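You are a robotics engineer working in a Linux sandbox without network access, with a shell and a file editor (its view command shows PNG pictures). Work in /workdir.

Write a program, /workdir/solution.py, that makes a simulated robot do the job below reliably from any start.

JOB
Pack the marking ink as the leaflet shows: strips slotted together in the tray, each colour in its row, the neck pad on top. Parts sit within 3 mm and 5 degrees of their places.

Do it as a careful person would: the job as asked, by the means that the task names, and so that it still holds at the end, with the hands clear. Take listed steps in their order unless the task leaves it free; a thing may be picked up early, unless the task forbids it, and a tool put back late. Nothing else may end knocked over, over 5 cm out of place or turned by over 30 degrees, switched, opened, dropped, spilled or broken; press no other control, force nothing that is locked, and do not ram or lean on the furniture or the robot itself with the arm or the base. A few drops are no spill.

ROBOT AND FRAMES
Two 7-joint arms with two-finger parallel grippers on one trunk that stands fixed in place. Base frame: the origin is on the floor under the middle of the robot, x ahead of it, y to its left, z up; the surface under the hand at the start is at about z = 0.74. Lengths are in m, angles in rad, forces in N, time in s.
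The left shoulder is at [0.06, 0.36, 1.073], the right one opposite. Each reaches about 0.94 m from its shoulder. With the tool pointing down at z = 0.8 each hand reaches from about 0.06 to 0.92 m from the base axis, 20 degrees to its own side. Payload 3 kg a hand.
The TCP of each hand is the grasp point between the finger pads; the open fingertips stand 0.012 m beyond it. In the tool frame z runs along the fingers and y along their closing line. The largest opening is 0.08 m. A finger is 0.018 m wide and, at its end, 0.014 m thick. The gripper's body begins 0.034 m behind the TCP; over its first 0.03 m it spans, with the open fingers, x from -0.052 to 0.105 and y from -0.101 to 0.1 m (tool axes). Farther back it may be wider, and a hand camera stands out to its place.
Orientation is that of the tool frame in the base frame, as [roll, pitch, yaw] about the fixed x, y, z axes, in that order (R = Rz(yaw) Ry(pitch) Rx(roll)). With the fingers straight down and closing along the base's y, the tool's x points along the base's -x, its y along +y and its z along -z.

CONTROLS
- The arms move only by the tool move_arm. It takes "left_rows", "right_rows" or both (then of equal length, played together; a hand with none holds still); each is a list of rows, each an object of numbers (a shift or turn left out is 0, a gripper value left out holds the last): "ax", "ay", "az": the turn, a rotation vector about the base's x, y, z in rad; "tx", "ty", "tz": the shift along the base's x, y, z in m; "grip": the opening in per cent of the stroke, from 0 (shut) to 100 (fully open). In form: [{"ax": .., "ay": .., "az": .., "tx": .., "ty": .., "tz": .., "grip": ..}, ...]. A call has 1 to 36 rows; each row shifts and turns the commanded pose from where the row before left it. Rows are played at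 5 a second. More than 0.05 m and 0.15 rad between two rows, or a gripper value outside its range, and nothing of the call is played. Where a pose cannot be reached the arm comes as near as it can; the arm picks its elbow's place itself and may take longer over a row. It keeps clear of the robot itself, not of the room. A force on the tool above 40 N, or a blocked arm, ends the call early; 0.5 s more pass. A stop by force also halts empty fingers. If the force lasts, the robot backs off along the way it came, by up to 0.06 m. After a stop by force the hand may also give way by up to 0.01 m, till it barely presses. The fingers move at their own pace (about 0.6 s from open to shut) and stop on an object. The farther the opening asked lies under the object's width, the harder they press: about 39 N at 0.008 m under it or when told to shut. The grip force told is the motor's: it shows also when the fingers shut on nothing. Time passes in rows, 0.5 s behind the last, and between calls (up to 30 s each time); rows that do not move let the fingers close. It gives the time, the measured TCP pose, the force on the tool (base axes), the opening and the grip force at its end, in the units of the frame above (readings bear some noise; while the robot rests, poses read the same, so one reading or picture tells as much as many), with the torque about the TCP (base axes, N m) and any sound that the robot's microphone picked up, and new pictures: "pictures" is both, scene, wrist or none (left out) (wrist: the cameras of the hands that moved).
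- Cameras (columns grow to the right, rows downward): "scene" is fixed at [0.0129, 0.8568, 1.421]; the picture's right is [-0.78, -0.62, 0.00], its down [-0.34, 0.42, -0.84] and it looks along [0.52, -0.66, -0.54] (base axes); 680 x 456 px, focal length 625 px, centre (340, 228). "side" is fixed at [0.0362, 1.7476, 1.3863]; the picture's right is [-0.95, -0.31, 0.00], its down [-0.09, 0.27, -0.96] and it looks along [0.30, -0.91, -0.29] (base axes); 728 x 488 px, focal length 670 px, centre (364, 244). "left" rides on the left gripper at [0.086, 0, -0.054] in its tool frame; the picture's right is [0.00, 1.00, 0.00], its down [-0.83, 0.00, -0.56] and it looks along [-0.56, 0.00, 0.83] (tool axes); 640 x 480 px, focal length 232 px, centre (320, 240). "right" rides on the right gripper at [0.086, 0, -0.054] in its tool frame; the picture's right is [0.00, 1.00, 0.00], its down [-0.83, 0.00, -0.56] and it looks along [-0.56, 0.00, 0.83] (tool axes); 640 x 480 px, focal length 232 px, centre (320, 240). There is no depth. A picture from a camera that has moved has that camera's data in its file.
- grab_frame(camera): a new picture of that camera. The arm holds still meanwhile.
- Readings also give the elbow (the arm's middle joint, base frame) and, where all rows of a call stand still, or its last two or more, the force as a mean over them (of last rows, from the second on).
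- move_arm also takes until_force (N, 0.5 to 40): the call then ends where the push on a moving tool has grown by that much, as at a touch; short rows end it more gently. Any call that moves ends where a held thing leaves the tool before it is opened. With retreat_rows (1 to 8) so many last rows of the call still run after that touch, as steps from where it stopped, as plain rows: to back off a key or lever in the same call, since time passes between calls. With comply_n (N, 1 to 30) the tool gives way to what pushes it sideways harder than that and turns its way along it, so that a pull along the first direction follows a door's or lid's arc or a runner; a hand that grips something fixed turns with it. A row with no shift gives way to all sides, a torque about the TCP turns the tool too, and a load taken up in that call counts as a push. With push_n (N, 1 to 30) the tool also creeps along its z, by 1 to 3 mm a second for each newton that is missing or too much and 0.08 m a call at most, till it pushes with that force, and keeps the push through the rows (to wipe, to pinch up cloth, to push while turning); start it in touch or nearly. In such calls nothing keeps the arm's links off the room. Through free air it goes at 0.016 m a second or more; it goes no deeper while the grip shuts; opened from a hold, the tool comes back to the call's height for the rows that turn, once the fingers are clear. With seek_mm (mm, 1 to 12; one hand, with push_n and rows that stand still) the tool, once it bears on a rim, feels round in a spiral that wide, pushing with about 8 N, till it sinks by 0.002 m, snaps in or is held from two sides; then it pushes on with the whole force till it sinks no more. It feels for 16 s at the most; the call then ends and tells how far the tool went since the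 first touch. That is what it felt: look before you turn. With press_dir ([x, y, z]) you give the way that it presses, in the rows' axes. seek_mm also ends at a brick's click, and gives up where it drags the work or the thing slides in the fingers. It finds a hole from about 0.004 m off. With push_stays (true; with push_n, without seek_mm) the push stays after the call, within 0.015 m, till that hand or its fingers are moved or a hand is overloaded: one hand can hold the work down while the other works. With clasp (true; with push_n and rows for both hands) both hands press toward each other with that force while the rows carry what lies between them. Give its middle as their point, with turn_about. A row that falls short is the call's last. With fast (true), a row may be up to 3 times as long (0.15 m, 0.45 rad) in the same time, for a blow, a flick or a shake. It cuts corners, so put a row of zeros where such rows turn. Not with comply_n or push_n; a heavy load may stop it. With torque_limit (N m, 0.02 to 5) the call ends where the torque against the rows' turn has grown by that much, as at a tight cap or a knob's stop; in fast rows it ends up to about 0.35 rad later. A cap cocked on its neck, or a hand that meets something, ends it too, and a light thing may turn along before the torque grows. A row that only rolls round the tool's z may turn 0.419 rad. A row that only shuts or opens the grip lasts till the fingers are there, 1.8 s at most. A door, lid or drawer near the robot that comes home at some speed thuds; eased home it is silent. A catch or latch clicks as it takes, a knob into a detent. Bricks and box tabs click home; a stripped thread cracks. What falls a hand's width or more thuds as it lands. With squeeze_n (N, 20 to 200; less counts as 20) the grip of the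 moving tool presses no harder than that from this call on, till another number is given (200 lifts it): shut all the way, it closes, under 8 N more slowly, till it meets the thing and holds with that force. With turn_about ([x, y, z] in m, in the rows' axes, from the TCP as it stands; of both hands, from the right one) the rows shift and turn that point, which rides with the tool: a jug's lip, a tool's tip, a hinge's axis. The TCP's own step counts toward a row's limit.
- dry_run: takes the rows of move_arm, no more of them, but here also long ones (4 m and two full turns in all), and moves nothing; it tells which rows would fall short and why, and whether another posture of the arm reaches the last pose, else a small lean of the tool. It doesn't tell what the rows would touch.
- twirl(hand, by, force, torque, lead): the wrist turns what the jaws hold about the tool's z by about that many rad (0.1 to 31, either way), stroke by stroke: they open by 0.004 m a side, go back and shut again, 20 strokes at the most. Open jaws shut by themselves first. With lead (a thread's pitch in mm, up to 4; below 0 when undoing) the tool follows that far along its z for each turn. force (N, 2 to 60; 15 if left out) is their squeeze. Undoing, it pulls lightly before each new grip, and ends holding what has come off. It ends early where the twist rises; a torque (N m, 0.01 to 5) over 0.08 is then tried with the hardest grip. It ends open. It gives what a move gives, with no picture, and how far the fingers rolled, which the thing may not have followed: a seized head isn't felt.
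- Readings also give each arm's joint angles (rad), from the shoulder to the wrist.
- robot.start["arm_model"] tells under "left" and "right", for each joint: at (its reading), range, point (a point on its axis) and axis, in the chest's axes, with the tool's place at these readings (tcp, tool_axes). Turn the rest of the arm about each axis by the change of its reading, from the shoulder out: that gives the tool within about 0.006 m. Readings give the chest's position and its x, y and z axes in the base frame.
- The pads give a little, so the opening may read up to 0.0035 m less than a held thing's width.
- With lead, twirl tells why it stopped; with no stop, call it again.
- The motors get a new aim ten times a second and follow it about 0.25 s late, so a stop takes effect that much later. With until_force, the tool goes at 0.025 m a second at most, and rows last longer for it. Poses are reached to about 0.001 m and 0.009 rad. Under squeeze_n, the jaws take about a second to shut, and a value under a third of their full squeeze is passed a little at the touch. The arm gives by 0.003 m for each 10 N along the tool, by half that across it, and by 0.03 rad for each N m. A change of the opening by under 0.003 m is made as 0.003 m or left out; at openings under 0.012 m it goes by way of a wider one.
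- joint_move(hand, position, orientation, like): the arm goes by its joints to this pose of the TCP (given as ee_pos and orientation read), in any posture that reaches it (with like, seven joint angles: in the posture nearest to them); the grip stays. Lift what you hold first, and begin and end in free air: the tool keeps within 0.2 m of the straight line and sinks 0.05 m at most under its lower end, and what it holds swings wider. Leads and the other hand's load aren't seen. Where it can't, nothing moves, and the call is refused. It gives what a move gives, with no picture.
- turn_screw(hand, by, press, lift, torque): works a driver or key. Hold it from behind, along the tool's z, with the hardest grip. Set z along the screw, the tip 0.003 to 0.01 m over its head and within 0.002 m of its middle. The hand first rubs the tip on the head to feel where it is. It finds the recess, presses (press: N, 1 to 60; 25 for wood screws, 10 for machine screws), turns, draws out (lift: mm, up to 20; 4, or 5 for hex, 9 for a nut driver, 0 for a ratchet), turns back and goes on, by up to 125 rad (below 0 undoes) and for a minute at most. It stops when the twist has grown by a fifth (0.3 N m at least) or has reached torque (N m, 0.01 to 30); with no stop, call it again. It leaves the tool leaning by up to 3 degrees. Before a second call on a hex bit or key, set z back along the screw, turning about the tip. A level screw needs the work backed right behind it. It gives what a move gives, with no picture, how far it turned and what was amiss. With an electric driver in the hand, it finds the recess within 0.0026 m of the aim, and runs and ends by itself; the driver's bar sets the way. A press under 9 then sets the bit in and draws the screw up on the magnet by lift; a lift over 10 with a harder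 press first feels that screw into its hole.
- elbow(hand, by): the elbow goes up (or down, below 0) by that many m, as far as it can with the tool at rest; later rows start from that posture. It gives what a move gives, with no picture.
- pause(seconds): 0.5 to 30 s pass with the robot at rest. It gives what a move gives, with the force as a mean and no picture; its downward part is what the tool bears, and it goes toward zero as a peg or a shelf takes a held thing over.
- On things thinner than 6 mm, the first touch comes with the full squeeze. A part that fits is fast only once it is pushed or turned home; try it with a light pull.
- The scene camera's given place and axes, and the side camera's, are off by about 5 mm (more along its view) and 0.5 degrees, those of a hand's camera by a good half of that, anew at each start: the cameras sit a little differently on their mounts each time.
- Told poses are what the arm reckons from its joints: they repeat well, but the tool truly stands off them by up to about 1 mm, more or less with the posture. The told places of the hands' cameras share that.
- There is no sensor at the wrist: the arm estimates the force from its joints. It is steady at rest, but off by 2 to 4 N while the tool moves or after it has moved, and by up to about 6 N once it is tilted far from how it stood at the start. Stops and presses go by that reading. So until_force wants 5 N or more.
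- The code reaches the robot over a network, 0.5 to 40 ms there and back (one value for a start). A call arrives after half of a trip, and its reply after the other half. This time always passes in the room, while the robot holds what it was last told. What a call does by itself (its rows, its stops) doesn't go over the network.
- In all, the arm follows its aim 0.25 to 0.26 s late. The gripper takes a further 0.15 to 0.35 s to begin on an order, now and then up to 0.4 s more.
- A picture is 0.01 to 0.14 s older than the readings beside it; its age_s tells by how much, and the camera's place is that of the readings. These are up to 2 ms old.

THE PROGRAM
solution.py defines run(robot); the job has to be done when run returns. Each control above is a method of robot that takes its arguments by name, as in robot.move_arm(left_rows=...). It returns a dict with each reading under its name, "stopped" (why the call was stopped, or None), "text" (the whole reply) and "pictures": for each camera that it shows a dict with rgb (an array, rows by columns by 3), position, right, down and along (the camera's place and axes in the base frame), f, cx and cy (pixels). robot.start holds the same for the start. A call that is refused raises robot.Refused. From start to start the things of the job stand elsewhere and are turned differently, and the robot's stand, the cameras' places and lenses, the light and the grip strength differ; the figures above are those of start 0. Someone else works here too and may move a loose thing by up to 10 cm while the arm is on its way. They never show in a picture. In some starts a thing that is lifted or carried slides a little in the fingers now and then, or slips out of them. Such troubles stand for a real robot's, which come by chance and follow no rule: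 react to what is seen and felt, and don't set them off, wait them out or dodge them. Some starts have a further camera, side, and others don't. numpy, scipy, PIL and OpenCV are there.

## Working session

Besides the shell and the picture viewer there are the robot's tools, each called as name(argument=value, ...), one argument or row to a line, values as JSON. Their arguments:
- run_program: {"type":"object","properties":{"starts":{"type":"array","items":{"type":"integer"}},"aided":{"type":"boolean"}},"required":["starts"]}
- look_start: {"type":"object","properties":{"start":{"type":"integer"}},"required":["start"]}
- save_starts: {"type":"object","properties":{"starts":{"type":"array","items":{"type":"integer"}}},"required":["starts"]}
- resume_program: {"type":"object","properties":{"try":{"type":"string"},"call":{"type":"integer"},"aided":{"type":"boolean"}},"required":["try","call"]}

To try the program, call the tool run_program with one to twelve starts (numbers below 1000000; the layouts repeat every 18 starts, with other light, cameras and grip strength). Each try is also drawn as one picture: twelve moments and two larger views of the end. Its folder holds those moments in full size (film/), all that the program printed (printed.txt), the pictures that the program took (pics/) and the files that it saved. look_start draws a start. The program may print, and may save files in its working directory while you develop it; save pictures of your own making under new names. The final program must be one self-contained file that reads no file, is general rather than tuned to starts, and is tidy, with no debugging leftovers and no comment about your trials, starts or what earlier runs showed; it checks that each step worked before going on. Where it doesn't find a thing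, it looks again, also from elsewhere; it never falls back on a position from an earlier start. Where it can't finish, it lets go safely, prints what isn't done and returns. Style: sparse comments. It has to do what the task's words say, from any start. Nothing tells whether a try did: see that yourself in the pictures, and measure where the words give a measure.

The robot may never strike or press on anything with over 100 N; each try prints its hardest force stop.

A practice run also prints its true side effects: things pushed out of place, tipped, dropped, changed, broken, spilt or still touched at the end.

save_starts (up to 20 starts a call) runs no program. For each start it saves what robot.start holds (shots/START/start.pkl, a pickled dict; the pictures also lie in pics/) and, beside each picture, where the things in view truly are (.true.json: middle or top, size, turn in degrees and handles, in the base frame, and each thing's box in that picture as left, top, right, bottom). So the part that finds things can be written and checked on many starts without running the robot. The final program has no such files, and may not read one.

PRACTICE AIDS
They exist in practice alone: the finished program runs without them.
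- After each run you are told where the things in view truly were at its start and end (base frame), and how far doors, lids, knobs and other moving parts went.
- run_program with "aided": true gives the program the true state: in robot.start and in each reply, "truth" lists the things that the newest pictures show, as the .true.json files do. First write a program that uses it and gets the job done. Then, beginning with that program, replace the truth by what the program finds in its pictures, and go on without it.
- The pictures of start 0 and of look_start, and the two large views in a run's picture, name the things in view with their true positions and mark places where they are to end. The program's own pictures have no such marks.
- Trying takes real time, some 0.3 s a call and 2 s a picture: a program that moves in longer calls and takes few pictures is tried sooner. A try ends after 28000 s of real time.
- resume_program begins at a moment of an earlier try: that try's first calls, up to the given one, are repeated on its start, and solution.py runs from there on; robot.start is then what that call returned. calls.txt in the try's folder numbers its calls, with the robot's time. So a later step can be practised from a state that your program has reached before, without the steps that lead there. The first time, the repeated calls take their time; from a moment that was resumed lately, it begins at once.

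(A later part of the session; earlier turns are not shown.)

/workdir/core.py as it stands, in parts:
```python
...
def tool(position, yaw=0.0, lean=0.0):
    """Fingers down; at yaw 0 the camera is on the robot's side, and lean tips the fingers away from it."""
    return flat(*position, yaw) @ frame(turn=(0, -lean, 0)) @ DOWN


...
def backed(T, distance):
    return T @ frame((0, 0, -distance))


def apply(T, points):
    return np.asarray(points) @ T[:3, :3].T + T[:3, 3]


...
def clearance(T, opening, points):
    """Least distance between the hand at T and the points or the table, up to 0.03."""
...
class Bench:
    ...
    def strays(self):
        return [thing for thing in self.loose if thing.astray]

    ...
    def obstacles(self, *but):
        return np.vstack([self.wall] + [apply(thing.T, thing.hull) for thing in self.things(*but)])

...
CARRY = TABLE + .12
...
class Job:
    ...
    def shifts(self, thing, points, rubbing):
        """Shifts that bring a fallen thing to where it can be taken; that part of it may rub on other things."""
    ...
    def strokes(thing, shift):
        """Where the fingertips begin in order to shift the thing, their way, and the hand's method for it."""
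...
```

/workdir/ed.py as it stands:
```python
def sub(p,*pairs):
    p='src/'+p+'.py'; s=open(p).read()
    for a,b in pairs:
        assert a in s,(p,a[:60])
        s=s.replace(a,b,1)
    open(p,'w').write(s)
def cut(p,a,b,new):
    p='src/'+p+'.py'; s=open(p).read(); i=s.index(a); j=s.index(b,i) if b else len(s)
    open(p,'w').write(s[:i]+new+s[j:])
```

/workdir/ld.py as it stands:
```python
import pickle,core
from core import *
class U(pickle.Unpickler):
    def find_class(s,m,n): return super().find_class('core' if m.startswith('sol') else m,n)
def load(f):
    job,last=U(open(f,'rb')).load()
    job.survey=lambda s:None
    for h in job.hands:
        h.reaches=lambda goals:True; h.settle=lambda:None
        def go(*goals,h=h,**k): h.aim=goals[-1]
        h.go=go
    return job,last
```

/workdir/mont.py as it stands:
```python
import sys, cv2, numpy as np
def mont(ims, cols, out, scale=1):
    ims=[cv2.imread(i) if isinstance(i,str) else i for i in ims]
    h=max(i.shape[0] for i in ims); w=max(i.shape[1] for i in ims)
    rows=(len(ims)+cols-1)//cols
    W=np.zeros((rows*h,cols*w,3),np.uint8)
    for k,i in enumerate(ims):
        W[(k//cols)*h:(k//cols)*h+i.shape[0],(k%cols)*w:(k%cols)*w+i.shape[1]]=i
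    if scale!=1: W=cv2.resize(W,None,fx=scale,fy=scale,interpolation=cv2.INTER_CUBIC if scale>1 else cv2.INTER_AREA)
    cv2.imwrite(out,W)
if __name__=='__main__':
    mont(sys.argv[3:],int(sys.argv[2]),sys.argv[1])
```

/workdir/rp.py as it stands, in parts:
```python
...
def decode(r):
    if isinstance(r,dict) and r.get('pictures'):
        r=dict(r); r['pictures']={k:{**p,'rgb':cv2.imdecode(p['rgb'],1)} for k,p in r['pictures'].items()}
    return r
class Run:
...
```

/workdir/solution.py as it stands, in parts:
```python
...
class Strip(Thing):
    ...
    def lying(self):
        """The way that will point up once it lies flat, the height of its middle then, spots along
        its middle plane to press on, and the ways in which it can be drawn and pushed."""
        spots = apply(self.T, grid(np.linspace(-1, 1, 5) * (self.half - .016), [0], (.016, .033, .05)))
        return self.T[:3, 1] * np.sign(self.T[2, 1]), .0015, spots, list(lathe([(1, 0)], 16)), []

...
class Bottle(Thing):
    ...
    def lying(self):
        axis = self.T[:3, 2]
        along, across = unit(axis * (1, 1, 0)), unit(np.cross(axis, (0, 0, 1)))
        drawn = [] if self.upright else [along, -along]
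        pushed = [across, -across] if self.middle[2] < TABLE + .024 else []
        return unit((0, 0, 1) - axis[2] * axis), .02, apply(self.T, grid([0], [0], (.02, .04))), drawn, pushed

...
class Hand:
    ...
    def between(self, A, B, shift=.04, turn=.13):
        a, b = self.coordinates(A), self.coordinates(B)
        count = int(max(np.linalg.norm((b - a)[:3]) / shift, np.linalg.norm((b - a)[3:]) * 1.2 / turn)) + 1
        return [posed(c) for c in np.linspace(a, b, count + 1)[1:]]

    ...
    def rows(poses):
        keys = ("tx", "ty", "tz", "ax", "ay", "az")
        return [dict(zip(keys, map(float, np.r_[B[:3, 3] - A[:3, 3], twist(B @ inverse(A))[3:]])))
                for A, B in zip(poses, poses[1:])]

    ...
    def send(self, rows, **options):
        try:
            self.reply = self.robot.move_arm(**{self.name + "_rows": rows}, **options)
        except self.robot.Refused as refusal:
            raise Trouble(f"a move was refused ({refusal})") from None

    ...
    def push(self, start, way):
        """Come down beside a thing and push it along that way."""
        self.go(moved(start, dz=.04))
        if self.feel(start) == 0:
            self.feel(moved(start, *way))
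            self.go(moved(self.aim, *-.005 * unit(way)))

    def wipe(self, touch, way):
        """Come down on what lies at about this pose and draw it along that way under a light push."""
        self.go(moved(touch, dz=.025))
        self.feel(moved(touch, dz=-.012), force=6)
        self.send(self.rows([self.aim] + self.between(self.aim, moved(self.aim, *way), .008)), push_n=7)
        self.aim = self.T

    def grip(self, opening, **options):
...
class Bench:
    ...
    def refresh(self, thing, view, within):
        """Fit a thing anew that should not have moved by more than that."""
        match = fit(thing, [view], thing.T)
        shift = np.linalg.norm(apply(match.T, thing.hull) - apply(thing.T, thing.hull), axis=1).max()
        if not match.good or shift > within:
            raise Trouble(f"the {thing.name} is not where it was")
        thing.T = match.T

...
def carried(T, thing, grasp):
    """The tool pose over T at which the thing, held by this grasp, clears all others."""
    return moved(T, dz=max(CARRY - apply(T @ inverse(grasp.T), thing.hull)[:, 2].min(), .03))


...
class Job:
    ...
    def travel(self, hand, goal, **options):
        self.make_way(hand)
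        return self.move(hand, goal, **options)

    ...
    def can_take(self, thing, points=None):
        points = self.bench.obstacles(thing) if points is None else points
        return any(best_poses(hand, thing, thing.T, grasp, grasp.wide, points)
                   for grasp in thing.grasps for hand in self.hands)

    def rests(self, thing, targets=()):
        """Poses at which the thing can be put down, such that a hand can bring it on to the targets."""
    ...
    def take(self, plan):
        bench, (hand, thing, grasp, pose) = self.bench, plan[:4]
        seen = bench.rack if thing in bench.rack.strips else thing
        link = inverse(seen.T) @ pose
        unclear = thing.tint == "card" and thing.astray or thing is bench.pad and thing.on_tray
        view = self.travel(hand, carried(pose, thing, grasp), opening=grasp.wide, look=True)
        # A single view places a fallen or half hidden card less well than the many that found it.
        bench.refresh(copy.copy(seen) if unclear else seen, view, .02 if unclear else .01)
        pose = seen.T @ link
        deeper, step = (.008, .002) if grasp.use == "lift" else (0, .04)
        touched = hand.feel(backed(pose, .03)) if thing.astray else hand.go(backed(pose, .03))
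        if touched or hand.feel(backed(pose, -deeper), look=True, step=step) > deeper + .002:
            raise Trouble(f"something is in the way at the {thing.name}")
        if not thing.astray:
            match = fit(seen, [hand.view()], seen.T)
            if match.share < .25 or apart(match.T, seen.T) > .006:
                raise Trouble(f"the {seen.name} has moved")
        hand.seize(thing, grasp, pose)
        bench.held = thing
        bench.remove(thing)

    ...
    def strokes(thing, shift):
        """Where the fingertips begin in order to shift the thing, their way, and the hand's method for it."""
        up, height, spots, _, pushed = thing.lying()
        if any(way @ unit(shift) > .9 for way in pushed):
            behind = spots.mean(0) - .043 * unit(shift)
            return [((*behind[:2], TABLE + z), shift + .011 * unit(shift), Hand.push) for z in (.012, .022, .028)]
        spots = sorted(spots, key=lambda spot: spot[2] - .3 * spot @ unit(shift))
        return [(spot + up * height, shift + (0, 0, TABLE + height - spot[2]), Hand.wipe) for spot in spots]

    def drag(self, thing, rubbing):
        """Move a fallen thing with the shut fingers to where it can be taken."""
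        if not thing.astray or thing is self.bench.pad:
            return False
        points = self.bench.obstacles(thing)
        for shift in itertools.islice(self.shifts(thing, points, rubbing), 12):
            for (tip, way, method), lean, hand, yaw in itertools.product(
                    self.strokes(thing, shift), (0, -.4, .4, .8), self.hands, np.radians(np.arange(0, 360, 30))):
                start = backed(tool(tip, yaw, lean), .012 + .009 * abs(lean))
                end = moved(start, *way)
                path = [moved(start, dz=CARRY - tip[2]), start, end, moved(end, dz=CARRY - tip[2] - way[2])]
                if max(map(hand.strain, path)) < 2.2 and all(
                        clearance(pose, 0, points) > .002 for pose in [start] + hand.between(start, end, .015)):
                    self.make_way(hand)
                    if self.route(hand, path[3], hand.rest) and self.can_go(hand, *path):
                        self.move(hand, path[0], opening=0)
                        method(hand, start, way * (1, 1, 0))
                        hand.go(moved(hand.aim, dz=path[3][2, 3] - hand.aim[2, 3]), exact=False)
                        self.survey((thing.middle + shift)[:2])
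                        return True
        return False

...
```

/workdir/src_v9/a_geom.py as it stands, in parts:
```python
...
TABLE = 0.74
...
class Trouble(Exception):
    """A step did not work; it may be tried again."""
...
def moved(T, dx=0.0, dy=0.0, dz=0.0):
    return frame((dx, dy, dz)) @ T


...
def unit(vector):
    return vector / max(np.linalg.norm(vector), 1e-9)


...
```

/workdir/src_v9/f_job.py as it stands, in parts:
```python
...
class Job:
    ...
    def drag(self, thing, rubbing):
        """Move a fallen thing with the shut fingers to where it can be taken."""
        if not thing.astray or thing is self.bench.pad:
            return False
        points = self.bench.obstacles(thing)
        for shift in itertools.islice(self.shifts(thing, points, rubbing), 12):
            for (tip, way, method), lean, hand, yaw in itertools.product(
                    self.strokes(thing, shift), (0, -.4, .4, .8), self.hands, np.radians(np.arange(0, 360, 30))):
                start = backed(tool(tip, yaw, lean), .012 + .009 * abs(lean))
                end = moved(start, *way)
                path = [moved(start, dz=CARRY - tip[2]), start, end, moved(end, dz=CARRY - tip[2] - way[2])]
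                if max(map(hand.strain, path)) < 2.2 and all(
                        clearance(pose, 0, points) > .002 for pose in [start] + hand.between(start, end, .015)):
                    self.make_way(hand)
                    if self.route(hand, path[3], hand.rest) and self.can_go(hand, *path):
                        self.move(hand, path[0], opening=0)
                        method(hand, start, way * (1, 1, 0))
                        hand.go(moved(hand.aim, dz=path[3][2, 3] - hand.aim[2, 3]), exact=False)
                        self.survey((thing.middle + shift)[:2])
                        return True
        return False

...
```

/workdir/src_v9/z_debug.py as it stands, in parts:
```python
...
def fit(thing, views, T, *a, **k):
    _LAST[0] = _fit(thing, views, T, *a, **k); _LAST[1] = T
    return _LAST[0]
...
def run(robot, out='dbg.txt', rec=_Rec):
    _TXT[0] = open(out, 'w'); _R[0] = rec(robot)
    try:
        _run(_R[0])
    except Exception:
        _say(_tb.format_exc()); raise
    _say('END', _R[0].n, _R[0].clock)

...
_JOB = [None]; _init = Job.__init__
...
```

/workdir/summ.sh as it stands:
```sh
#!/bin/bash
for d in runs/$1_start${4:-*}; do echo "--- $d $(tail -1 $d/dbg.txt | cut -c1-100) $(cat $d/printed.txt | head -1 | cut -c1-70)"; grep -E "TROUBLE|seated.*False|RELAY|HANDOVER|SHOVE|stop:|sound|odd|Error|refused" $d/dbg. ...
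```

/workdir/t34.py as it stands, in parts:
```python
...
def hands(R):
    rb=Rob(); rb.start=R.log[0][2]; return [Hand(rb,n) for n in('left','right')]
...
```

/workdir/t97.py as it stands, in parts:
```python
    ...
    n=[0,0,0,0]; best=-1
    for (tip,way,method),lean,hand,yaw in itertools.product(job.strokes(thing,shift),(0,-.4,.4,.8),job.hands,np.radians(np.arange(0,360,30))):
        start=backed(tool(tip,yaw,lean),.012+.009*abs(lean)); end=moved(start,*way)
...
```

```bash
cd /workdir && sed -n 1,95p src/z_debug.py; tail -3 sol046.py; cat replay.py | head -40
```

```text
# ==== development only ====
import pickle as _pickle, traceback as _tb, time as _time
_TXT = [None]
def _say(*a):
    print(*a, file=_TXT[0], flush=True)
def _p(T):
    return 'None' if T is None else '(%.4f,%.4f,%.4f,%.1f)' % (*T[:3, 3], np.degrees(heading(T)))
class _Rec:
    def __init__(s, robot):
        s.robot, s.start, s.Refused = robot, robot.start, robot.Refused
        s.f = open('log.pkl', 'wb'); s.n = 0; s.clock = 0; s.truth = robot.start.get('truth')
        s.dump('start', {}, robot.start)
    def dump(s, name, kw, r):
        if isinstance(r, dict):
            r = dict(r)
            if r.get('pictures'):
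                r['pictures'] = {k: {**p, 'rgb': cv2.imencode('.png', np.asarray(p['rgb']), [cv2.IMWRITE_PNG_COMPRESSION, 1])[1]} for k, p in r['pictures'].items()}
        _pickle.dump((name, kw, r), s.f); s.f.flush()
    def __getattr__(s, name):
        def call(**kw):
            s.n += 1; s.last = name
            try:
                r = getattr(s.robot, name)(**kw)
            except s.Refused as e:
                s.dump(name, kw, str(e)); _say('   refused', name, str(e)[:200]); raise
            s.dump(name, kw, r); s.clock = r.get('clock', s.clock); s.truth = r.get('truth') or s.truth
            if name == 'dry_run' and 'every row is in reach' not in r['text']: _say('   dry:', r['text'][:200])
            if r.get('stopped') and "row's line" not in r['stopped']: _say('   stop:', s.n, s.clock, r['stopped'][:100])
            for w in ('thud', 'click', 'crack'):
                if w in r.get('text', ''): _say('   sound', s.n, w)
            return r
        return call
def _wrap(cls, name, show):
    f = getattr(cls, name)
    def g(self, *a, **k):
        try:
            r = f(self, *a, **k)
        except Trouble as e:
            if not getattr(e, 'told', 0): _say('!! TROUBLE', _R[0].n, _R[0].clock, name, e); e.told = 1
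            raise
        t = show(self, r, *a, **k)
        if t: _say('%d %.0fs %s %s' % (_R[0].n, _R[0].clock, name, t))
        return r
    setattr(cls, name, g)
_R = [None]
def _m(m): return 'none' if not m else 's%.2f c%.2f h%d' % (m.share, m.clash, m.hits)
def _v(x): return '[' + ' '.join('%.1f' % (1000 * a) for a in x) + ']'
def _held(job, hand):
    tr = [t for t in _R[0].truth or [] if t['name'].split()[0] == hand.load.name.split()[0]]
    T = hand.T @ inverse(hand.grasp.T); c = apply(T, [0, 0, .048 if 'bottle' in hand.load.name else .033])
    t = min(tr, key=lambda t: np.linalg.norm(t['centre'] - c), default=None)
    return '' if not t or np.linalg.norm(t['centre'] - c) > .05 else ' true %s tilt %s' % (_v((t['centre'] - c) @ hand.T[:3, :3]), t['tilt'])
_LAST = [None, None]
_fit = fit
def fit(thing, views, T, *a, **k):
    _LAST[0] = _fit(thing, views, T, *a, **k); _LAST[1] = T
    return _LAST[0]
def _b(b): return '%s%.3f,%.3f' % (b.name[:3], *b.middle[:2]) + ('' if not b.astray else '!z%.3f,t%.0f,h%.0f' % (b.middle[2], np.degrees(np.arccos(min(b.T[2, 2], 1))), np.degrees(np.arctan2(b.T[1, 2], b.T[0, 2]))))
_wrap(Bench, 'locate', lambda s, r, thing, views, *a: '%s %s %s' % (thing.name, _p(thing.T), _m(r)))
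_refresh = Bench.refresh
def _refresh2(s, thing, view, within):
    try: _refresh(s, thing, view, within)
    finally: _say('%d %.0fs refresh %s %s %s d%.1f' % (_R[0].n, _R[0].clock, thing.name, _p(_LAST[0].T), _m(_LAST[0]), 1000 * apart(_LAST[0].T, _LAST[1])))
Bench.refresh = _refresh2
_wrap(Job, 'calibrate', lambda s, r, hand, far: '%s %s %.2f' % (hand.name, _v(twist(hand.mount.T)), hand.mount.swell))
_wrap(Bench, 'take_stock', lambda s, r, *v: '%s %s' % (r, ' '.join(map(_b, s.strays))))
_wrap(Bench, 'read_leaflet', lambda s, r, v: str(r))
_wrap(Job, 'choose', lambda s, r, *a, **k: None if not r else '== %s %s grasp %.2f lean %.2f/%.2f roll %.2f pick %.3f put %.3f' % (r.hand.name, r.thing.name, r.grasp.cost / 2, -np.arcsin(r.pick[2, 0]), -np.arcsin((r.pick if r.put is None else r.put)[2, 0]), r.pick[2, 1], r.hand.stretch(r.pick), 0 if r.put is None else r.hand.stretch(r.put)))
_wrap(Job, 'check_grasp', lambda s, r, hand, view: '%s %s %s' % (hand.load.name, _m(_LAST[0]), _v(twist(inverse(view.tool) @ _LAST[0].T @ inverse(_LAST[1]) @ view.tool))) + ' w%.1f' % (hand.opening * 1000) + _held(s, hand))
_wrap(Job, 'seated', lambda s, r, place, thing, view: '%s %s' % (place.name, r))
_wrap(Job, 'centre_pad', lambda s, r, place: 'seated neck pad %s %s' % (r, _v(twist(inverse(s.bench.tray.T) @ s.bench.pad.like(s.bench.pad.T, s.bench.tray.T)))))
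_wrap(Hand, 'feel', lambda s, r, *a, **k: '%.1f F%s' % (r * 1000, s.reply[s.name + '_contact_force']))
_wrap(Job, 'set_down', lambda s, r, hand, T: 'RELAY %s' % _p(T))
_wrap(Job, 'make_room', lambda s, r, thing: 'RELAY room for %s' % _b(thing))
_wrap(Job, 'hand_over', lambda s, r, giver, t: 'HANDOVER postponed' if giver.load else 'HANDOVER from %s %s moved %s cost %.1f' % (giver.name, _m(_LAST[0]), _v(twist(inverse(_LAST[1]) @ _LAST[0].T)), s.other(giver).grasp.cost) + _held(s, s.other(giver)))
_wrap(Job, 'drag', lambda s, r, *a, **k: 'SHOVE %s %s %s' % (r, a[1:], k) if r else '')
_wrap(Job, 'survey', lambda s, r, spot: 'odd: ' + str([(t['name'][:5], t['centre'], t['yaw'], t['tilt']) for t in _R[0].truth or [] if t['tilt'] > 2]) + ' seen ' + ' '.join(map(_b, s.bench.strays)) + (' pad ' + _p(s.bench.pad.T) if len(s.bench.packed) == 17 else ''))
_wrap(Job, 'lay_down', lambda s, r: '' if r is None else 'RELAY laid down at %s' % r)
_wrap(Hand, 'settle', lambda s, r: 'UNWOUND %s' % np.round(s.reply[s.name + '_joint angles'], 1) if _R[0].last == 'joint_move' else '')
for _n in ('step', 'prepare', 'withdraw', 'put_back'): _wrap(Job, _n, lambda *a, **k: None)
_run = run
def run(robot, out='dbg.txt', rec=_Rec):
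    _TXT[0] = open(out, 'w'); _R[0] = rec(robot)
    try:
        _run(_R[0])
    except Exception:
        _say(_tb.format_exc()); raise
    _say('END', _R[0].n, _R[0].clock)

# forced drops for stress tests: _DROPS = {kind: chance}
_DROPS, _MAX, _UPTO, _SKIP = {}, 3, 99, ()
_RNG, _COUNT, _WHEN, _FRESH = [None], [0], [0], [True]
_pick, _go, _step = Job.pick, Hand.go, Job.step
Hand.feel = _feel2

_DROPS={'bottle':.5}; _MAX=6
from rp import *
class Halt(BaseException): pass
class Replay:
    class Refused(Exception): pass
    def __init__(s,d,upto):
        s.log=read(d); s.n=0; s.upto=upto; s.start=decode(s.log[0][2])
    def __getattr__(s,name):
        if name.startswith('__'): raise AttributeError(name)
        def call(**kw):
            s.n+=1
            if s.n>s.upto: raise Halt
            nm,k,r=s.log[s.n]; assert nm==name,(s.n,nm,name)
            if isinstance(r,str): raise s.Refused(r)
            return decode(r)
        return call
def replay(d,upto):
    job=Job(Replay(d,upto))
    try: job.work()
    except Halt: pass
    for h in job.hands: h.robot=None; h.reply={k:v for k,v in h.reply.items() if k!='pictures'}
    return job
if __name__=='__main__':
    import sys
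    pickle.dump(replay(sys.argv[1],int(sys.argv[2])),open('job.pkl','wb'))
```

```bash
cd /workdir && sed -n 96,191p src/z_debug.py | cut -c1-220; cat build.py; ls *.py | tr '\n' ' ' | sed 's/sol0[0-9]*.py //g; s/t[0-9]*.py //g'; grep -c . runs/046_start419/calls.txt; sed -n '300,312p' runs/046_start419/calls.txt | cut -c1-100
```

```text
def _pick2(job, plan):
    if _RNG[0] is None: _RNG[0] = np.random.default_rng(int(np.asarray(_R[0].start['pictures']['left']['rgb']).sum()))
    _WHEN[0] = 0
    if (_FRESH[0] or plan.thing.name == 'neck pad') and _COUNT[0] < _MAX and _RNG[0].random() < _DROPS.get(plan.thing.name.split()[1], 0) and not job.bench.strays:
        _WHEN[0] = 1 if _RNG[0].random() < .55 else 2
    _FRESH[0] = False
    if _FORCE[0] and _WHEN[0] and 'bottle' in plan.thing.name:
        _WHEN[0] = 0; _pick(job, plan); hand = plan.hand; _COUNT[0] += 1
        spot = next(T for T in job.bench.free_spots(.11) + job.bench.free_spots(.07) if hand.strain(tool(T[:3, 3] + (0, 0, .15))) < 1)
        job.move(hand, tool(spot[:3, 3] + (0, 0, .15), hand.coordinates(hand.aim)[5], .5)); hand.grip(.05)
        _say('   sound FORCED DROP', _R[0].n); raise Trouble('forced drop')
    return _pick(job, plan)
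def _go2(hand, *goals, **k):
    if hand.load and _WHEN[0]:
        _WHEN[0] -= 1
        if not _WHEN[0]:
            _COUNT[0] += 1
            poses = [hand.aim]
            for goal in goals: poses += hand.between(poses[-1], goal) + [goal]
            rows = hand.rows(poses)[:33]; j = int(min(len(rows) - 1, 10) * _RNG[0].random()); rows[j]['grip'] = hand.grasp.width / .0008 + 20
            _say('   sound FORCED DROP', _R[0].n, hand.load.name, j, len(rows))
            hand.send(rows[:j + 3]); hand.aim = hand.T
            raise Trouble('forced drop')
    return _go(hand, *goals, **k)
def _step2(job, places):
    if len(job.bench.packed) >= _UPTO:
        job.bench.stages = [s for s in job.bench.stages if all(p.part for p in s)]; return True
    r = _step(job, places)
    _FRESH[0] = _FRESH[0] or r
    return r
Job.pick, Hand.go, Job.step = _pick2, _go2, _step2

# force a push or a wipe on a lying bottle, once for each bottle
_FORCE = [None]
_choose = Job.choose
def _choose2(job, things, targets=None, **k):
    if _FORCE[0] and len(things) and any(t.astray for t in things) and not getattr(job, 'forced', 0) == _COUNT[0]:
        job.forced = _COUNT[0]; st = next(t for t in things if t.astray); ly = Bottle.lying
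        Bottle.lying = lambda s: (*ly(s)[:3], *([[], ly(s)[4]] if _COUNT[0] % 2 else [ly(s)[3], []]))
        _say('   sound FORCE MOVE', _COUNT[0] % 2, _b(st))
        try: r = job.drag(st, 0)
        finally: Bottle.lying = ly
        if r: raise Trouble('forced drop')
    return _choose(job, things, targets, **k)
Job.choose = _choose2
for _n in ('push', 'wipe'): _wrap(Hand, _n, lambda s, r, start, way: 'SHOVE way %s' % _v(way))

_SLIDE = [0]
_seize = Hand.seize
def _seize2(hand, thing, grasp, pose):
    if _SLIDE[0] and not thing.astray and not any(h is not hand and h.load for h in _JOB[0].hands) and _RNG[0].random() < _SLIDE[0] and len(_SLIDE) < 4:
        d = .004 if thing.name == 'neck pad' else _RNG[0].uniform(.007, .013); _SLIDE.append(1)
        _say('   sound FORCED SLIDE', _R[0].n, thing.name, '%.1f' % (d * 1000))
        _go(hand, moved(hand.aim, dz=d)); pose = moved(pose, dz=d)
    return _seize(hand, thing, grasp, pose)
Hand.seize = _seize2
_JOB = [None]; _init = Job.__init__
def _init2(job, robot): _init(job, robot); _JOB[0] = job
Job.__init__ = _init2
_wrap(Job, 'put', lambda *a, **k: None)

# forced errors of the tray's pose before a put
_BIAS = [0]
_refresh3 = Bench.refresh
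def _refresh4(s, thing, view, within):
    _refresh3(s, thing, view, within)
    if _BIAS[0] and thing is s.tray and s.held and len(_BIAS) < 5 and _RNG[0].random() < _BIAS[0]:
        a = _RNG[0].uniform(0, 6.28); _BIAS.append(1); thing.T = thing.T @ flat(.0038 * np.cos(a), .0038 * np.sin(a), 0)
        _say('   sound FORCED BIAS', _R[0].n, s.held.name, '%.0f' % np.degrees(a))
Bench.refresh = _refresh4

_in_cell = match_in_cell
def match_in_cell(views, bottle, T):
    m = _in_cell(views, bottle, T); s = _JOB[0].bench
    if bottle in s.packed:
        tr = _R[0].truth or []; tray = [t for t in tr if 'tray' in t['name']]
        bs = [t for t in tr if 'ink bottle' in t['name'] and np.hypot(*(t['centre'][:2] - T[:2, 3])) < .01]
        true = _v(((np.array(bs[0]['centre']) - tray[0]['centre']) @ T[:3, :3] - (inverse(s.tray.T) @ T)[:3, 3])[:2]) if bs and tray else '[]'
        _say('   measure', bottle.name[:3], _m(m), _v((inverse(T) @ m.T)[:2, 3]) if m else '[]', true, len(views))
    return m
_wrap(Job, 'inspect', lambda s, r: '' if r else 'sound RESEAT ' + ' '.join(map(_b, s.bench.strays)))

# forced faults while the pad is let down: a sideways error, or a slip just over the tray
_PAD = [0]
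_feel = Hand.feel
def _feel2(hand, goal, *a, **k):
    if _PAD[0] and hand.load and hand.load.name == 'neck pad' and goal[2, 3] > TABLE + .06 and not hand.load.on_tray:
        _PAD[0] -= 1; a_, slip = _RNG[0].uniform(0, 6.28), _RNG[0].random() < .3
        _say('   sound FORCED PAD', _R[0].n, 'slip' if slip else 'aside', '%.0f' % np.degrees(a_))
        if slip:
            _feel(hand, moved(goal, dz=_RNG[0].uniform(.012, .04))); hand.grip(.0125); raise Trouble('forced drop')
        early = _feel(hand, goal, *a, **k)
        _go(hand, moved(hand.aim, .0033 * np.cos(a_), .0033 * np.sin(a_), .0005))
        return early
    return _feel(hand, goal, *a, **k)
Hand.feel = _feel2
import glob,sys
src=''.join(open(f).read() for f in sorted(glob.glob('src/[a-y]_*.py')))
open('core.py','w').write(src)
if len(sys.argv)>1:
    if sys.argv[1]=='debug': src+=open('src/z_debug.py').read()
    if len(sys.argv)>2: src+='\n'+sys.argv[2]+'\n'
    open('solution.py','w').write(src.rstrip()+'\n')
build.py colleccolleccore.py core_old.py e1.py e10.py e11.py e12.py e2.py e3.py e4.py e5.py e6.py e7.py e8.py e9.py ed.py eps.py final_a.py fr.py lay.py ld.py mk_unw.py monoff.py offl.py p1.py p2.py ploprobe.py pv.py replay.py replay2.py rp.py solution.py 394
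300 615.6 s dry_run
301 618.1 s move_arm
302 618.2 s dry_run
303 622.0 s move_arm
304 622.0 s dry_run
305 624.8 s move_arm
306 624.9 s dry_run
307 628.8 s move_arm
308 646.1 s dry_run
309 648.1 s move_arm
310 649.5 s move_arm
311 651.4 s move_arm
312 652.7 s move_arm
```

```bash
cd /workdir && python - <<'E'
from ed import *
sub('f_job',
('''        unclear = thing.tint == "card" and thing.astray or thing is bench.pad and thing.on_tray
        view = self.travel(hand, carried(pose, thing, grasp), opening=grasp.wide, look=True)
        # A single view places a fallen or half hidden card less well than the many that found it.
        bench.refresh(copy.copy(seen) if unclear else seen, view, .02 if unclear else .01)
''','''        view = self.travel(hand, carried(pose, thing, grasp), opening=grasp.wide, look=True)
        # A single view places a fallen or half hidden card less well than the many that found it.
        if not (thing.tint == "card" and thing.astray or thing is bench.pad and thing.on_tray):
            bench.refresh(seen, view, .01)
        elif not fit(thing, [view], thing.T, (.002,) * 3 + (.01,) * 3, reaches=(4, 2)).fair:
            raise Trouble(f"the {thing.name} is not where it was")
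'''),
('''        up, height, spots, _, pushed = thing.lying()
        if any(way @ unit(shift) > .9 for way in pushed):
            behind = spots.mean(0) - .043 * unit(shift)
            return [((*behind[:2], TABLE + z), shift + .011 * unit(shift), Hand.push) for z in (.012, .022, .028)]
        spots = sorted(spots, key=lambda spot: spot[2] - .3 * spot @ unit(shift))
''','''        (up, height, spots, _, pushed), along = thing.lying(), unit(shift)
        if any(way @ along > .9 for way in pushed):
            x, y, _ = spots.mean(0) - .043 * along
            pushes = [((x, y, TABLE + z), shift + .011 * along, Hand.push) for z in (.012, .022, .028)]
            # Without room behind it, a bottle is first rolled a little under the fingertips.
            return pushes + [(spots.mean(0) + up * height - .012 * along, .045 * along, Hand.wipe)]
        spots = sorted(spots, key=lambda spot: spot[2] - .3 * spot @ along)
'''),
("method(hand, start, way * (1, 1, 0))","method(hand, start, way)"))
sub('d_hand',
('''        """Come down on what lies at about this pose and draw it along that way under a light push."""''',
'''        """Come down on what lies at about this pose and draw it along that way under a light push,
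        unless the fingers slip off it."""'''),
('''        self.send(self.rows([self.aim] + self.between(self.aim, moved(self.aim, *way), .008)), push_n=7)
        self.aim = self.T
''','''        rows = self.rows([self.aim] + self.between(self.aim, moved(self.aim, *way[:2]), .008))
        for first in range(0, len(rows), 6):
            self.send(rows[first:first + 6], push_n=7)
            self.aim = self.T
            if self.reply["stopped"] or self.aim[2, 3] < touch[2, 3] + way[2] - .012:
                return
'''))
E
grep -n "def moved" -A4 src/a_geom.py
cat >> src/z_debug.py <<'E'

# go on from a saved job
def _resume(data):
    import base64, io, zlib
    class U(_pickle.Unpickler):
        def find_class(s, m, n): return globals()[n] if m.startswith('sol') or m == 'core' else super().find_class(m, n)
    def init(job, robot):
        _init(job, robot); _JOB[0] = job
        old = U(io.BytesIO(zlib.decompress(base64.b64decode(data)))).load()
        job.bench = old.bench
        for h, o in zip(job.hands, old.hands): h.mount = o.mount
        job.active = job.hands[old.active is old.hands[1]]
    Job.__init__ = init
E
cat > mkres.py <<'E'
import sys,ld,pickle,zlib,base64,subprocess
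job,_=ld.U(open(sys.argv[1],'rb')).load()
for h in job.hands: h.reply=None
subprocess.run(['python','build.py','debug','_resume(%r)'%base64.b64encode(zlib.compress(pickle.dumps(job))).decode()+'\n'+(sys.argv[2] if len(sys.argv)>2 else '')])
E
python build.py; python t97.py /tmp/s419d.pkl | sed -n 3,5p;  python replay2.py sol046 046_start419 319 /tmp/s419c.pkl >/dev/null; python mkres.py /tmp/s419c.pkl; ls -la solution.py; cp solution.py sol047.py
```

```text
63:def moved(T, dx=0.0, dy=0.0, dz=0.0):
64-    return frame((dx, dy, dz)) @ T
65-
66-
67-def backed(T, distance):
0 [(-0.06, -0.03), (-0.09, -0.04), (-0.12, -0.05), (-0.15, -0.06), (-0.18, -0.07)]
   [-0.06 -0.03] [384, 41, 0, 0] -0.0003
   [-0.09 -0.04] [384, 41, 0, 0] -0.0003
-rw-r--r-- 1 agent agent 105445 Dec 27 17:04 solution.pyTraceback (most recent call last):
  File "/workdir/mkres.py", line 4, in <module>
    subprocess.run(['python','build.py','debug','_resume(%r)'%base64.b64encode(zlib.compress(pickle.dumps(job))).decode()+'\n'+(sys.argv[2] if len(sys.argv)>2 else '')])
    ~~~~~~~~~~~~~~^^^^^^^^^^^^^^^^^^^^^^^^^^^^^^^^^^^^^^^^^^^^^^^^^^^^^^^^^^^^^^^^^^^^^^^^^^^^^^^^^^^^^^^^^^^^^^^^^^^^^^^^^^^^^^^^^^^^^^^^^^^^^^^^^^^^^^^^^^^^^^^^^^^^^^^
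    with Popen(*popenargs, **kwargs) as process:
         ~~~~~^^^^^^^^^^^^^^^^^^^^^^
    self._execute_child(args, executable, preexec_fn, close_fds,
    ~~~~~~~~~~~~~~~~~~~^^^^^^^^^^^^^^^^^^^^^^^^^^^^^^^^^^^^^^^^^
                        pass_fds, cwd, env,
                        ^^^^^^^^^^^^^^^^^^^
    ...<5 lines>...
                        gid, gids, uid, umask,
                        ^^^^^^^^^^^^^^^^^^^^^^
                        start_new_session, process_group)
                        ^^^^^^^^^^^^^^^^^^^^^^^^^^^^^^^^^
    raise child_exception_type(errno_num, err_msg, err_filename)
OSError: [Errno 7] Argument list too long: 'python'
```

```bash
cd /workdir && sed -i 's/np.radians(np.arange(0, 360, 30))):/np.radians(np.arange(0, 360, 15))):/' src/f_job.py && sed -i 's/np.arange(0,360,30)/np.arange(0,360,15)/' t97.py && python build.py && python t97.py /tmp/s419d.pkl | sed -n 3,5p; python t97.py /tmp/s419c.pkl | sed -n 3,5p; grep -n "def on_sheet" -A6 src/b_things.py
cat > mkres.py <<'E'
import sys,ld,pickle,zlib,base64,subprocess
job,_=ld.U(open(sys.argv[1],'rb')).load()
for h in job.hands: h.reply=None
subprocess.run(['python','build.py','debug',sys.argv[2] if len(sys.argv)>2 else ''])
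open('solution.py','a').write('\n_resume(%r)\n'%base64.b64encode(zlib.compress(pickle.dumps(job))).decode())
E
python mkres.py /tmp/s419d.pkl; ls -la solution.py; cp solution.py sol047.py; sed -n '345,349p' runs/046_start419/calls.txt
```

```text
0 [(-0.06, -0.03), (-0.09, -0.04), (-0.12, -0.05), (-0.15, -0.06), (-0.18, -0.07)]
   [-0.06 -0.03] [768, 83, 0, 0] -0.0001
   [-0.09 -0.04] [768, 83, 0, 0] -0.0001
0 [(-0.04, -0.01), (-0.07, -0.02), (-0.1, -0.03), (-0.13, -0.04)]
   [-0.04 -0.01] [768, 88, 1, 1] 0.0022
   [-0.07 -0.02] [768, 88, 1, 1] 0.0022
234:def on_sheet(us, vs):
235-    """Points of the leaflet, which leans back by 30 degrees; u to its reader's right, v up the slant."""
236-    return np.array([(v * .5, -u, v * .866) for u in us for v in vs])
237-
238-
239-class Leaflet(Thing):
240-    """Known by its 'from above' panel, whose middle is at u = 0."""
-rw-r--r-- 1 agent agent 499646 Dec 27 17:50 solution.py
345 726.9 s move_arm
346 727.0 s dry_run
347 730.9 s move_arm
348 754.3 s move_arm
349 756.5 s move_arm
```

```bash
cd /workdir && cat > t112.py <<'E'
from ld import *
import sys
job,_=load(sys.argv[1]); B=job.bench; thing=B.strays[0]; points=B.obstacles(thing)
shift=next(job.shifts(thing,points,0)); tip,way,method=job.strokes(thing,shift)[-1]
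for lean in (0,-.2,.2,-.3,.3,-.4,.4,.5,.6,.8):
    out=[]
    for hand,yaw in itertools.product(job.hands,np.radians(np.arange(0,360,15))):
        start=backed(tool(tip,yaw,lean),.012+.009*abs(lean)); end=moved(start,*way)
        path=[moved(start,dz=CARRY-tip[2]),start,end,moved(end,dz=CARRY-tip[2]-way[2])]
        st=max(map(hand.strain,path))
        if st<2.2:
            ps=[start]+hand.between(start,end,.015)
            out.append((round(1000*min(clearance(p,0,points) for p in ps),1),hand.name,round(np.degrees(yaw)),round(float(st),1),[round(1000*min(clearance(p,0,apply(t.T,t.hull)) for p in ps)) for t in (B.tray,B.leaflet)]))
    print(lean,sorted(out)[-1:])
E
python t112.py /tmp/s419d.pkl | sed 's/np.float64//g'
```

```text
0 []
-0.2 [((-9.6), 'right', 180, 0.8, [6, -10])]
0.2 [((-1.5), 'right', 30, 0.5, [5, -1])]
-0.3 [((-3.7), 'right', 180, 0.3, [1, -4])]
0.3 [((0.6), 'right', 30, 0.1, [1, 2])]
-0.4 [((-2.6), 'right', 195, 0.6, [-3, 0])]
0.4 [((-0.1), 'right', 45, 0.0, [12, 0])]
0.5 [((1.1), 'right', 45, 0.0, [12, 1])]
0.6 [((4.9), 'right', 45, 0.0, [12, 5])]
0.8 [((-0.3), 'right', 60, 0.1, [1, 0])]
```

```bash
cd /workdir && python - <<'E'
from ed import *
sub('f_job',('''        points = self.bench.obstacles(thing)
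        for shift in itertools.islice(self.shifts(thing, points, rubbing), 12):
            for (tip, way, method), lean, hand, yaw in itertools.product(
                    self.strokes(thing, shift), (0, -.4, .4, .8), self.hands, np.radians(np.arange(0, 360, 15))):
''','''        points, yaws = self.bench.obstacles(thing), np.radians(np.arange(0, 360, 15))
        for shift in itertools.islice(self.shifts(thing, points, rubbing), 12):
            for (tip, way, method), lean, hand, yaw in itertools.product(
                    self.strokes(thing, shift), (0, -.4, .4, .6, .8), self.hands, yaws):
'''))
E
python mkres.py /tmp/s419d.pkl "_UPTO=9"; cp solution.py sol047.py
```

```text
(no output)
```

resume_program(
  try="046_start419",
  call=347,
  aided=true,
)

```text
start 419: the program crashed; ended at 1016 s after 115 calls; force stops 1, the hardest at 40 N; side effects: none; picture: runs/047_start419/film.png
truly, at the start (base frame, m): bottle tray middle [0.676, 0.041, 0.775], turned 96.0 degrees; long strip middle [0.697, 0.312, 0.785], turned -67.0 degrees; long strip middle [0.734, 0.327, 0.785], turned -67.0 degrees; short strip middle [0.586, 0.266, 0.785], turned -67.0 degrees; short strip middle [0.623, 0.281, 0.785], turned -67.0 degrees; short strip middle [0.66, 0.297, 0.785], turned -67.0 degrees; black marking ink bottle middle [0.645, -0.132, 0.788], turned 112.0 degrees; black marking ink bottle middle [0.67, -0.319, 0.788], turned -17.0 degrees; black marking ink bottle middle [0.853, -0.301, 0.788], turned -100.0 degrees; blue marking ink bottle middle [0.755, -0.155, 0.788], turned -22.0 degrees; blue marking ink bottle middle [0.737, -0.427, 0.788], turned 49.0 degrees; blue marking ink bottle middle [0.402, -0.138, 0.788], turned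 113.0 degrees; red marking ink bottle middle [0.577, -0.195, 0.788], turned -2.0 degrees; red marking ink bottle middle [0.443, -0.336, 0.788], turned -72.0 degrees; red marking ink bottle middle [0.573, -0.332, 0.788], turned -129.0 degrees; green marking ink bottle middle [0.59, -0.45, 0.788], turned -103.0 degrees
truly, at the end (base frame, m): bottle tray middle [0.679, 0.041, 0.775], turned 96.0 degrees; long strip middle [0.655, 0.038, 0.777], turned -84.0 degrees; long strip middle [0.702, 0.043, 0.777], turned -84.0 degrees; short strip middle [0.674, 0.087, 0.777], turned 6.0 degrees; short strip middle [0.679, 0.041, 0.777], turned 6.0 degrees; short strip middle [0.683, -0.006, 0.777], turned 6.0 degrees; black marking ink bottle middle [0.625, 0.106, 0.792], turned 125.0 degrees; black marking ink bottle middle [0.672, 0.111, 0.792], turned 20.0 degrees; black marking ink bottle middle [0.807, -0.168, 0.759], turned 27.0 degrees; blue marking ink bottle middle [0.501, -0.115, 0.788], turned -8.0 degrees; blue marking ink bottle middle [0.737, -0.427, 0.788], turned 49.0 degrees; blue marking ink bottle middle [0.402, -0.138, 0.788], turned 113.0 degrees; red marking ink bottle middle [0.577, -0.195, 0.788], turned -2.0 degrees; red marking ink bottle middle [0.443, -0.336, 0.788], turned -72.0 degrees; red marking ink bottle middle [0.573, -0.332, 0.788], turned -129.0 degrees; green marking ink bottle middle [0.59, -0.45, 0.788], turned -103.0 degrees
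Traceback (most recent call last):
  File "solution.py", line 1984, in run
    _run(_R[0])
    ~~~~^^^^^^^
  File "solution.py", line 1893, in run
    job.work()
    ~~~~~~~~^^
  File "solution.py", line 1861, in work
    if self.step([place for place in stage if not place.part]):
       ~~~~~~~~~^^^^^^^^^^^^^^^^^^^^^^^^^^^^^^^^^^^^^^^^^^^^^^
  File "solution.py", line 2020, in _step2
    r = _step(job, places)
  File "solution.py", line 1936, in g
    r = f(self, *a, **k)
  File "solution.py", line 1706, in step
    self.pick(plan)
    ~~~~~~~~~^^^^^^
  File "solution.py", line 1994, in _pick2
    if _RNG[0] is None: _RNG[0] = np.random.default_rng(int(np.asarray(_R[0].start['pictures']['left']['rgb']).sum()))
                                                                       ~~~~~~~~~~~~~~~~~~~~~~~^^^^^^^^
KeyError: 'left'
```

```bash
cd /workdir && ./summ.sh 047 170 40; python - <<'E'
from rp import *
R=Run('047_start419')
for n in range(len(R.log)):
    name,kw,r=R.log[n]
    if name=='move_arm' and ('push_n' in kw or 'until_force' in kw): print(n,{k:(len(v) if isinstance(v,list) else v) for k,v in kw.items()},np.round(r['right_ee_pos'],3),np.round(r['right_orientation'],2),np.round(r['right_contact_force'],1),(r['stopped'] or '')[:60])
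E
```

```text
--- runs/047_start419  Traceback (most recent call last):
5 741s wipe SHOVE way [-41.7 -17.0 0.0]
28 787s [black [0.818 -0.127 0.759] -153.0 90] seen bla0.818,-0.127!z0.759,t90,h-64
28 787s drag SHOVE True 0 {}
28 787s make_room RELAY room for bla0.828,-0.127!z0.759,t90,h-68
33 808s wipe SHOVE way [-40.3 -20.1 0.0]
57 858s [black [0.811 -0.129 0.76] 27.0 90] seen bla0.810,-0.130!z0.760,t90,h-64
57 858s drag SHOVE True 0 {}
57 858s make_room RELAY room for bla0.818,-0.127!z0.759,t90,h-64
62 880s wipe SHOVE way [-40.3 -20.1 0.0]
85 927s [black [0.791 -0.139 0.759] 27.0 90] seen bla0.791,-0.139!z0.760,t90,h-64
85 927s drag SHOVE True 0 {}
85 927s make_room RELAY room for bla0.810,-0.130!z0.760,t90,h-64
90 947s wipe SHOVE way [17.8 -35.8 0.4]
114 1002s [black [0.807 -0.168 0.759] 27.0 90] seen bla0.807,-0.168!z0.759,t90,h-63
114 1002s drag SHOVE True 0 {}
114 1002s make_room RELAY room for bla0.791,-0.139!z0.760,t90,h-64
KeyError: left
4 {'right_rows': 2, 'until_force': 6} [ 0.826 -0.113  0.794] [ 3.14  0.6  -2.36] [1.2 2.5 1.6] stopped in row 1 (right hand): the force on the tool changed
5 {'right_rows': 6, 'push_n': 7} [ 0.787 -0.125  0.784] [-3.14  0.6  -2.36] [1.2 2.3 2.8] 
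32 {'right_rows': 2, 'until_force': 6} [ 0.817 -0.11   0.793] [ 3.14  0.4  -2.36] [2.6 1.1 1.4] stopped in row 1 (right hand): the force on the tool changed
33 {'right_rows': 6, 'push_n': 7} [ 0.778 -0.128  0.79 ] [-3.14  0.41 -2.36] [0.9 0.3 8.2] 
61 {'right_rows': 2, 'until_force': 6} [ 0.813 -0.108  0.791] [-3.14  0.   -3.14] [ 0.9 -0.6  0.5] stopped in row 1 (right hand): the force on the tool changed
62 {'right_rows': 6, 'push_n': 7} [ 0.772 -0.128  0.791] [3.14 0.   3.14] [ 1.1 -0.9  6. ] 
89 {'right_rows': 2, 'until_force': 6} [ 0.788 -0.132  0.791] [3.14 0.   3.14] [4.2 0.2 1.5] stopped in row 1 (right hand): the force on the tool changed
90 {'right_rows': 6, 'push_n': 7} [ 0.806 -0.167  0.791] [ 3.14  0.   -3.14] [-0.5  1.9  8.5] 
```

```bash
cd /workdir && sed -i "s/int(np.asarray(_R\[0\].start\['pictures'\]\['left'\]\['rgb'\]).sum())/int(np.asarray(_R[0].start['pictures'].get('left', {'rgb': 1})['rgb']).sum())/" src/z_debug.py && python build.py debug "_DROPS={'bottle':.5}; _MAX=6" && cp solution.py sol048.py
```

```text
(no output)
```

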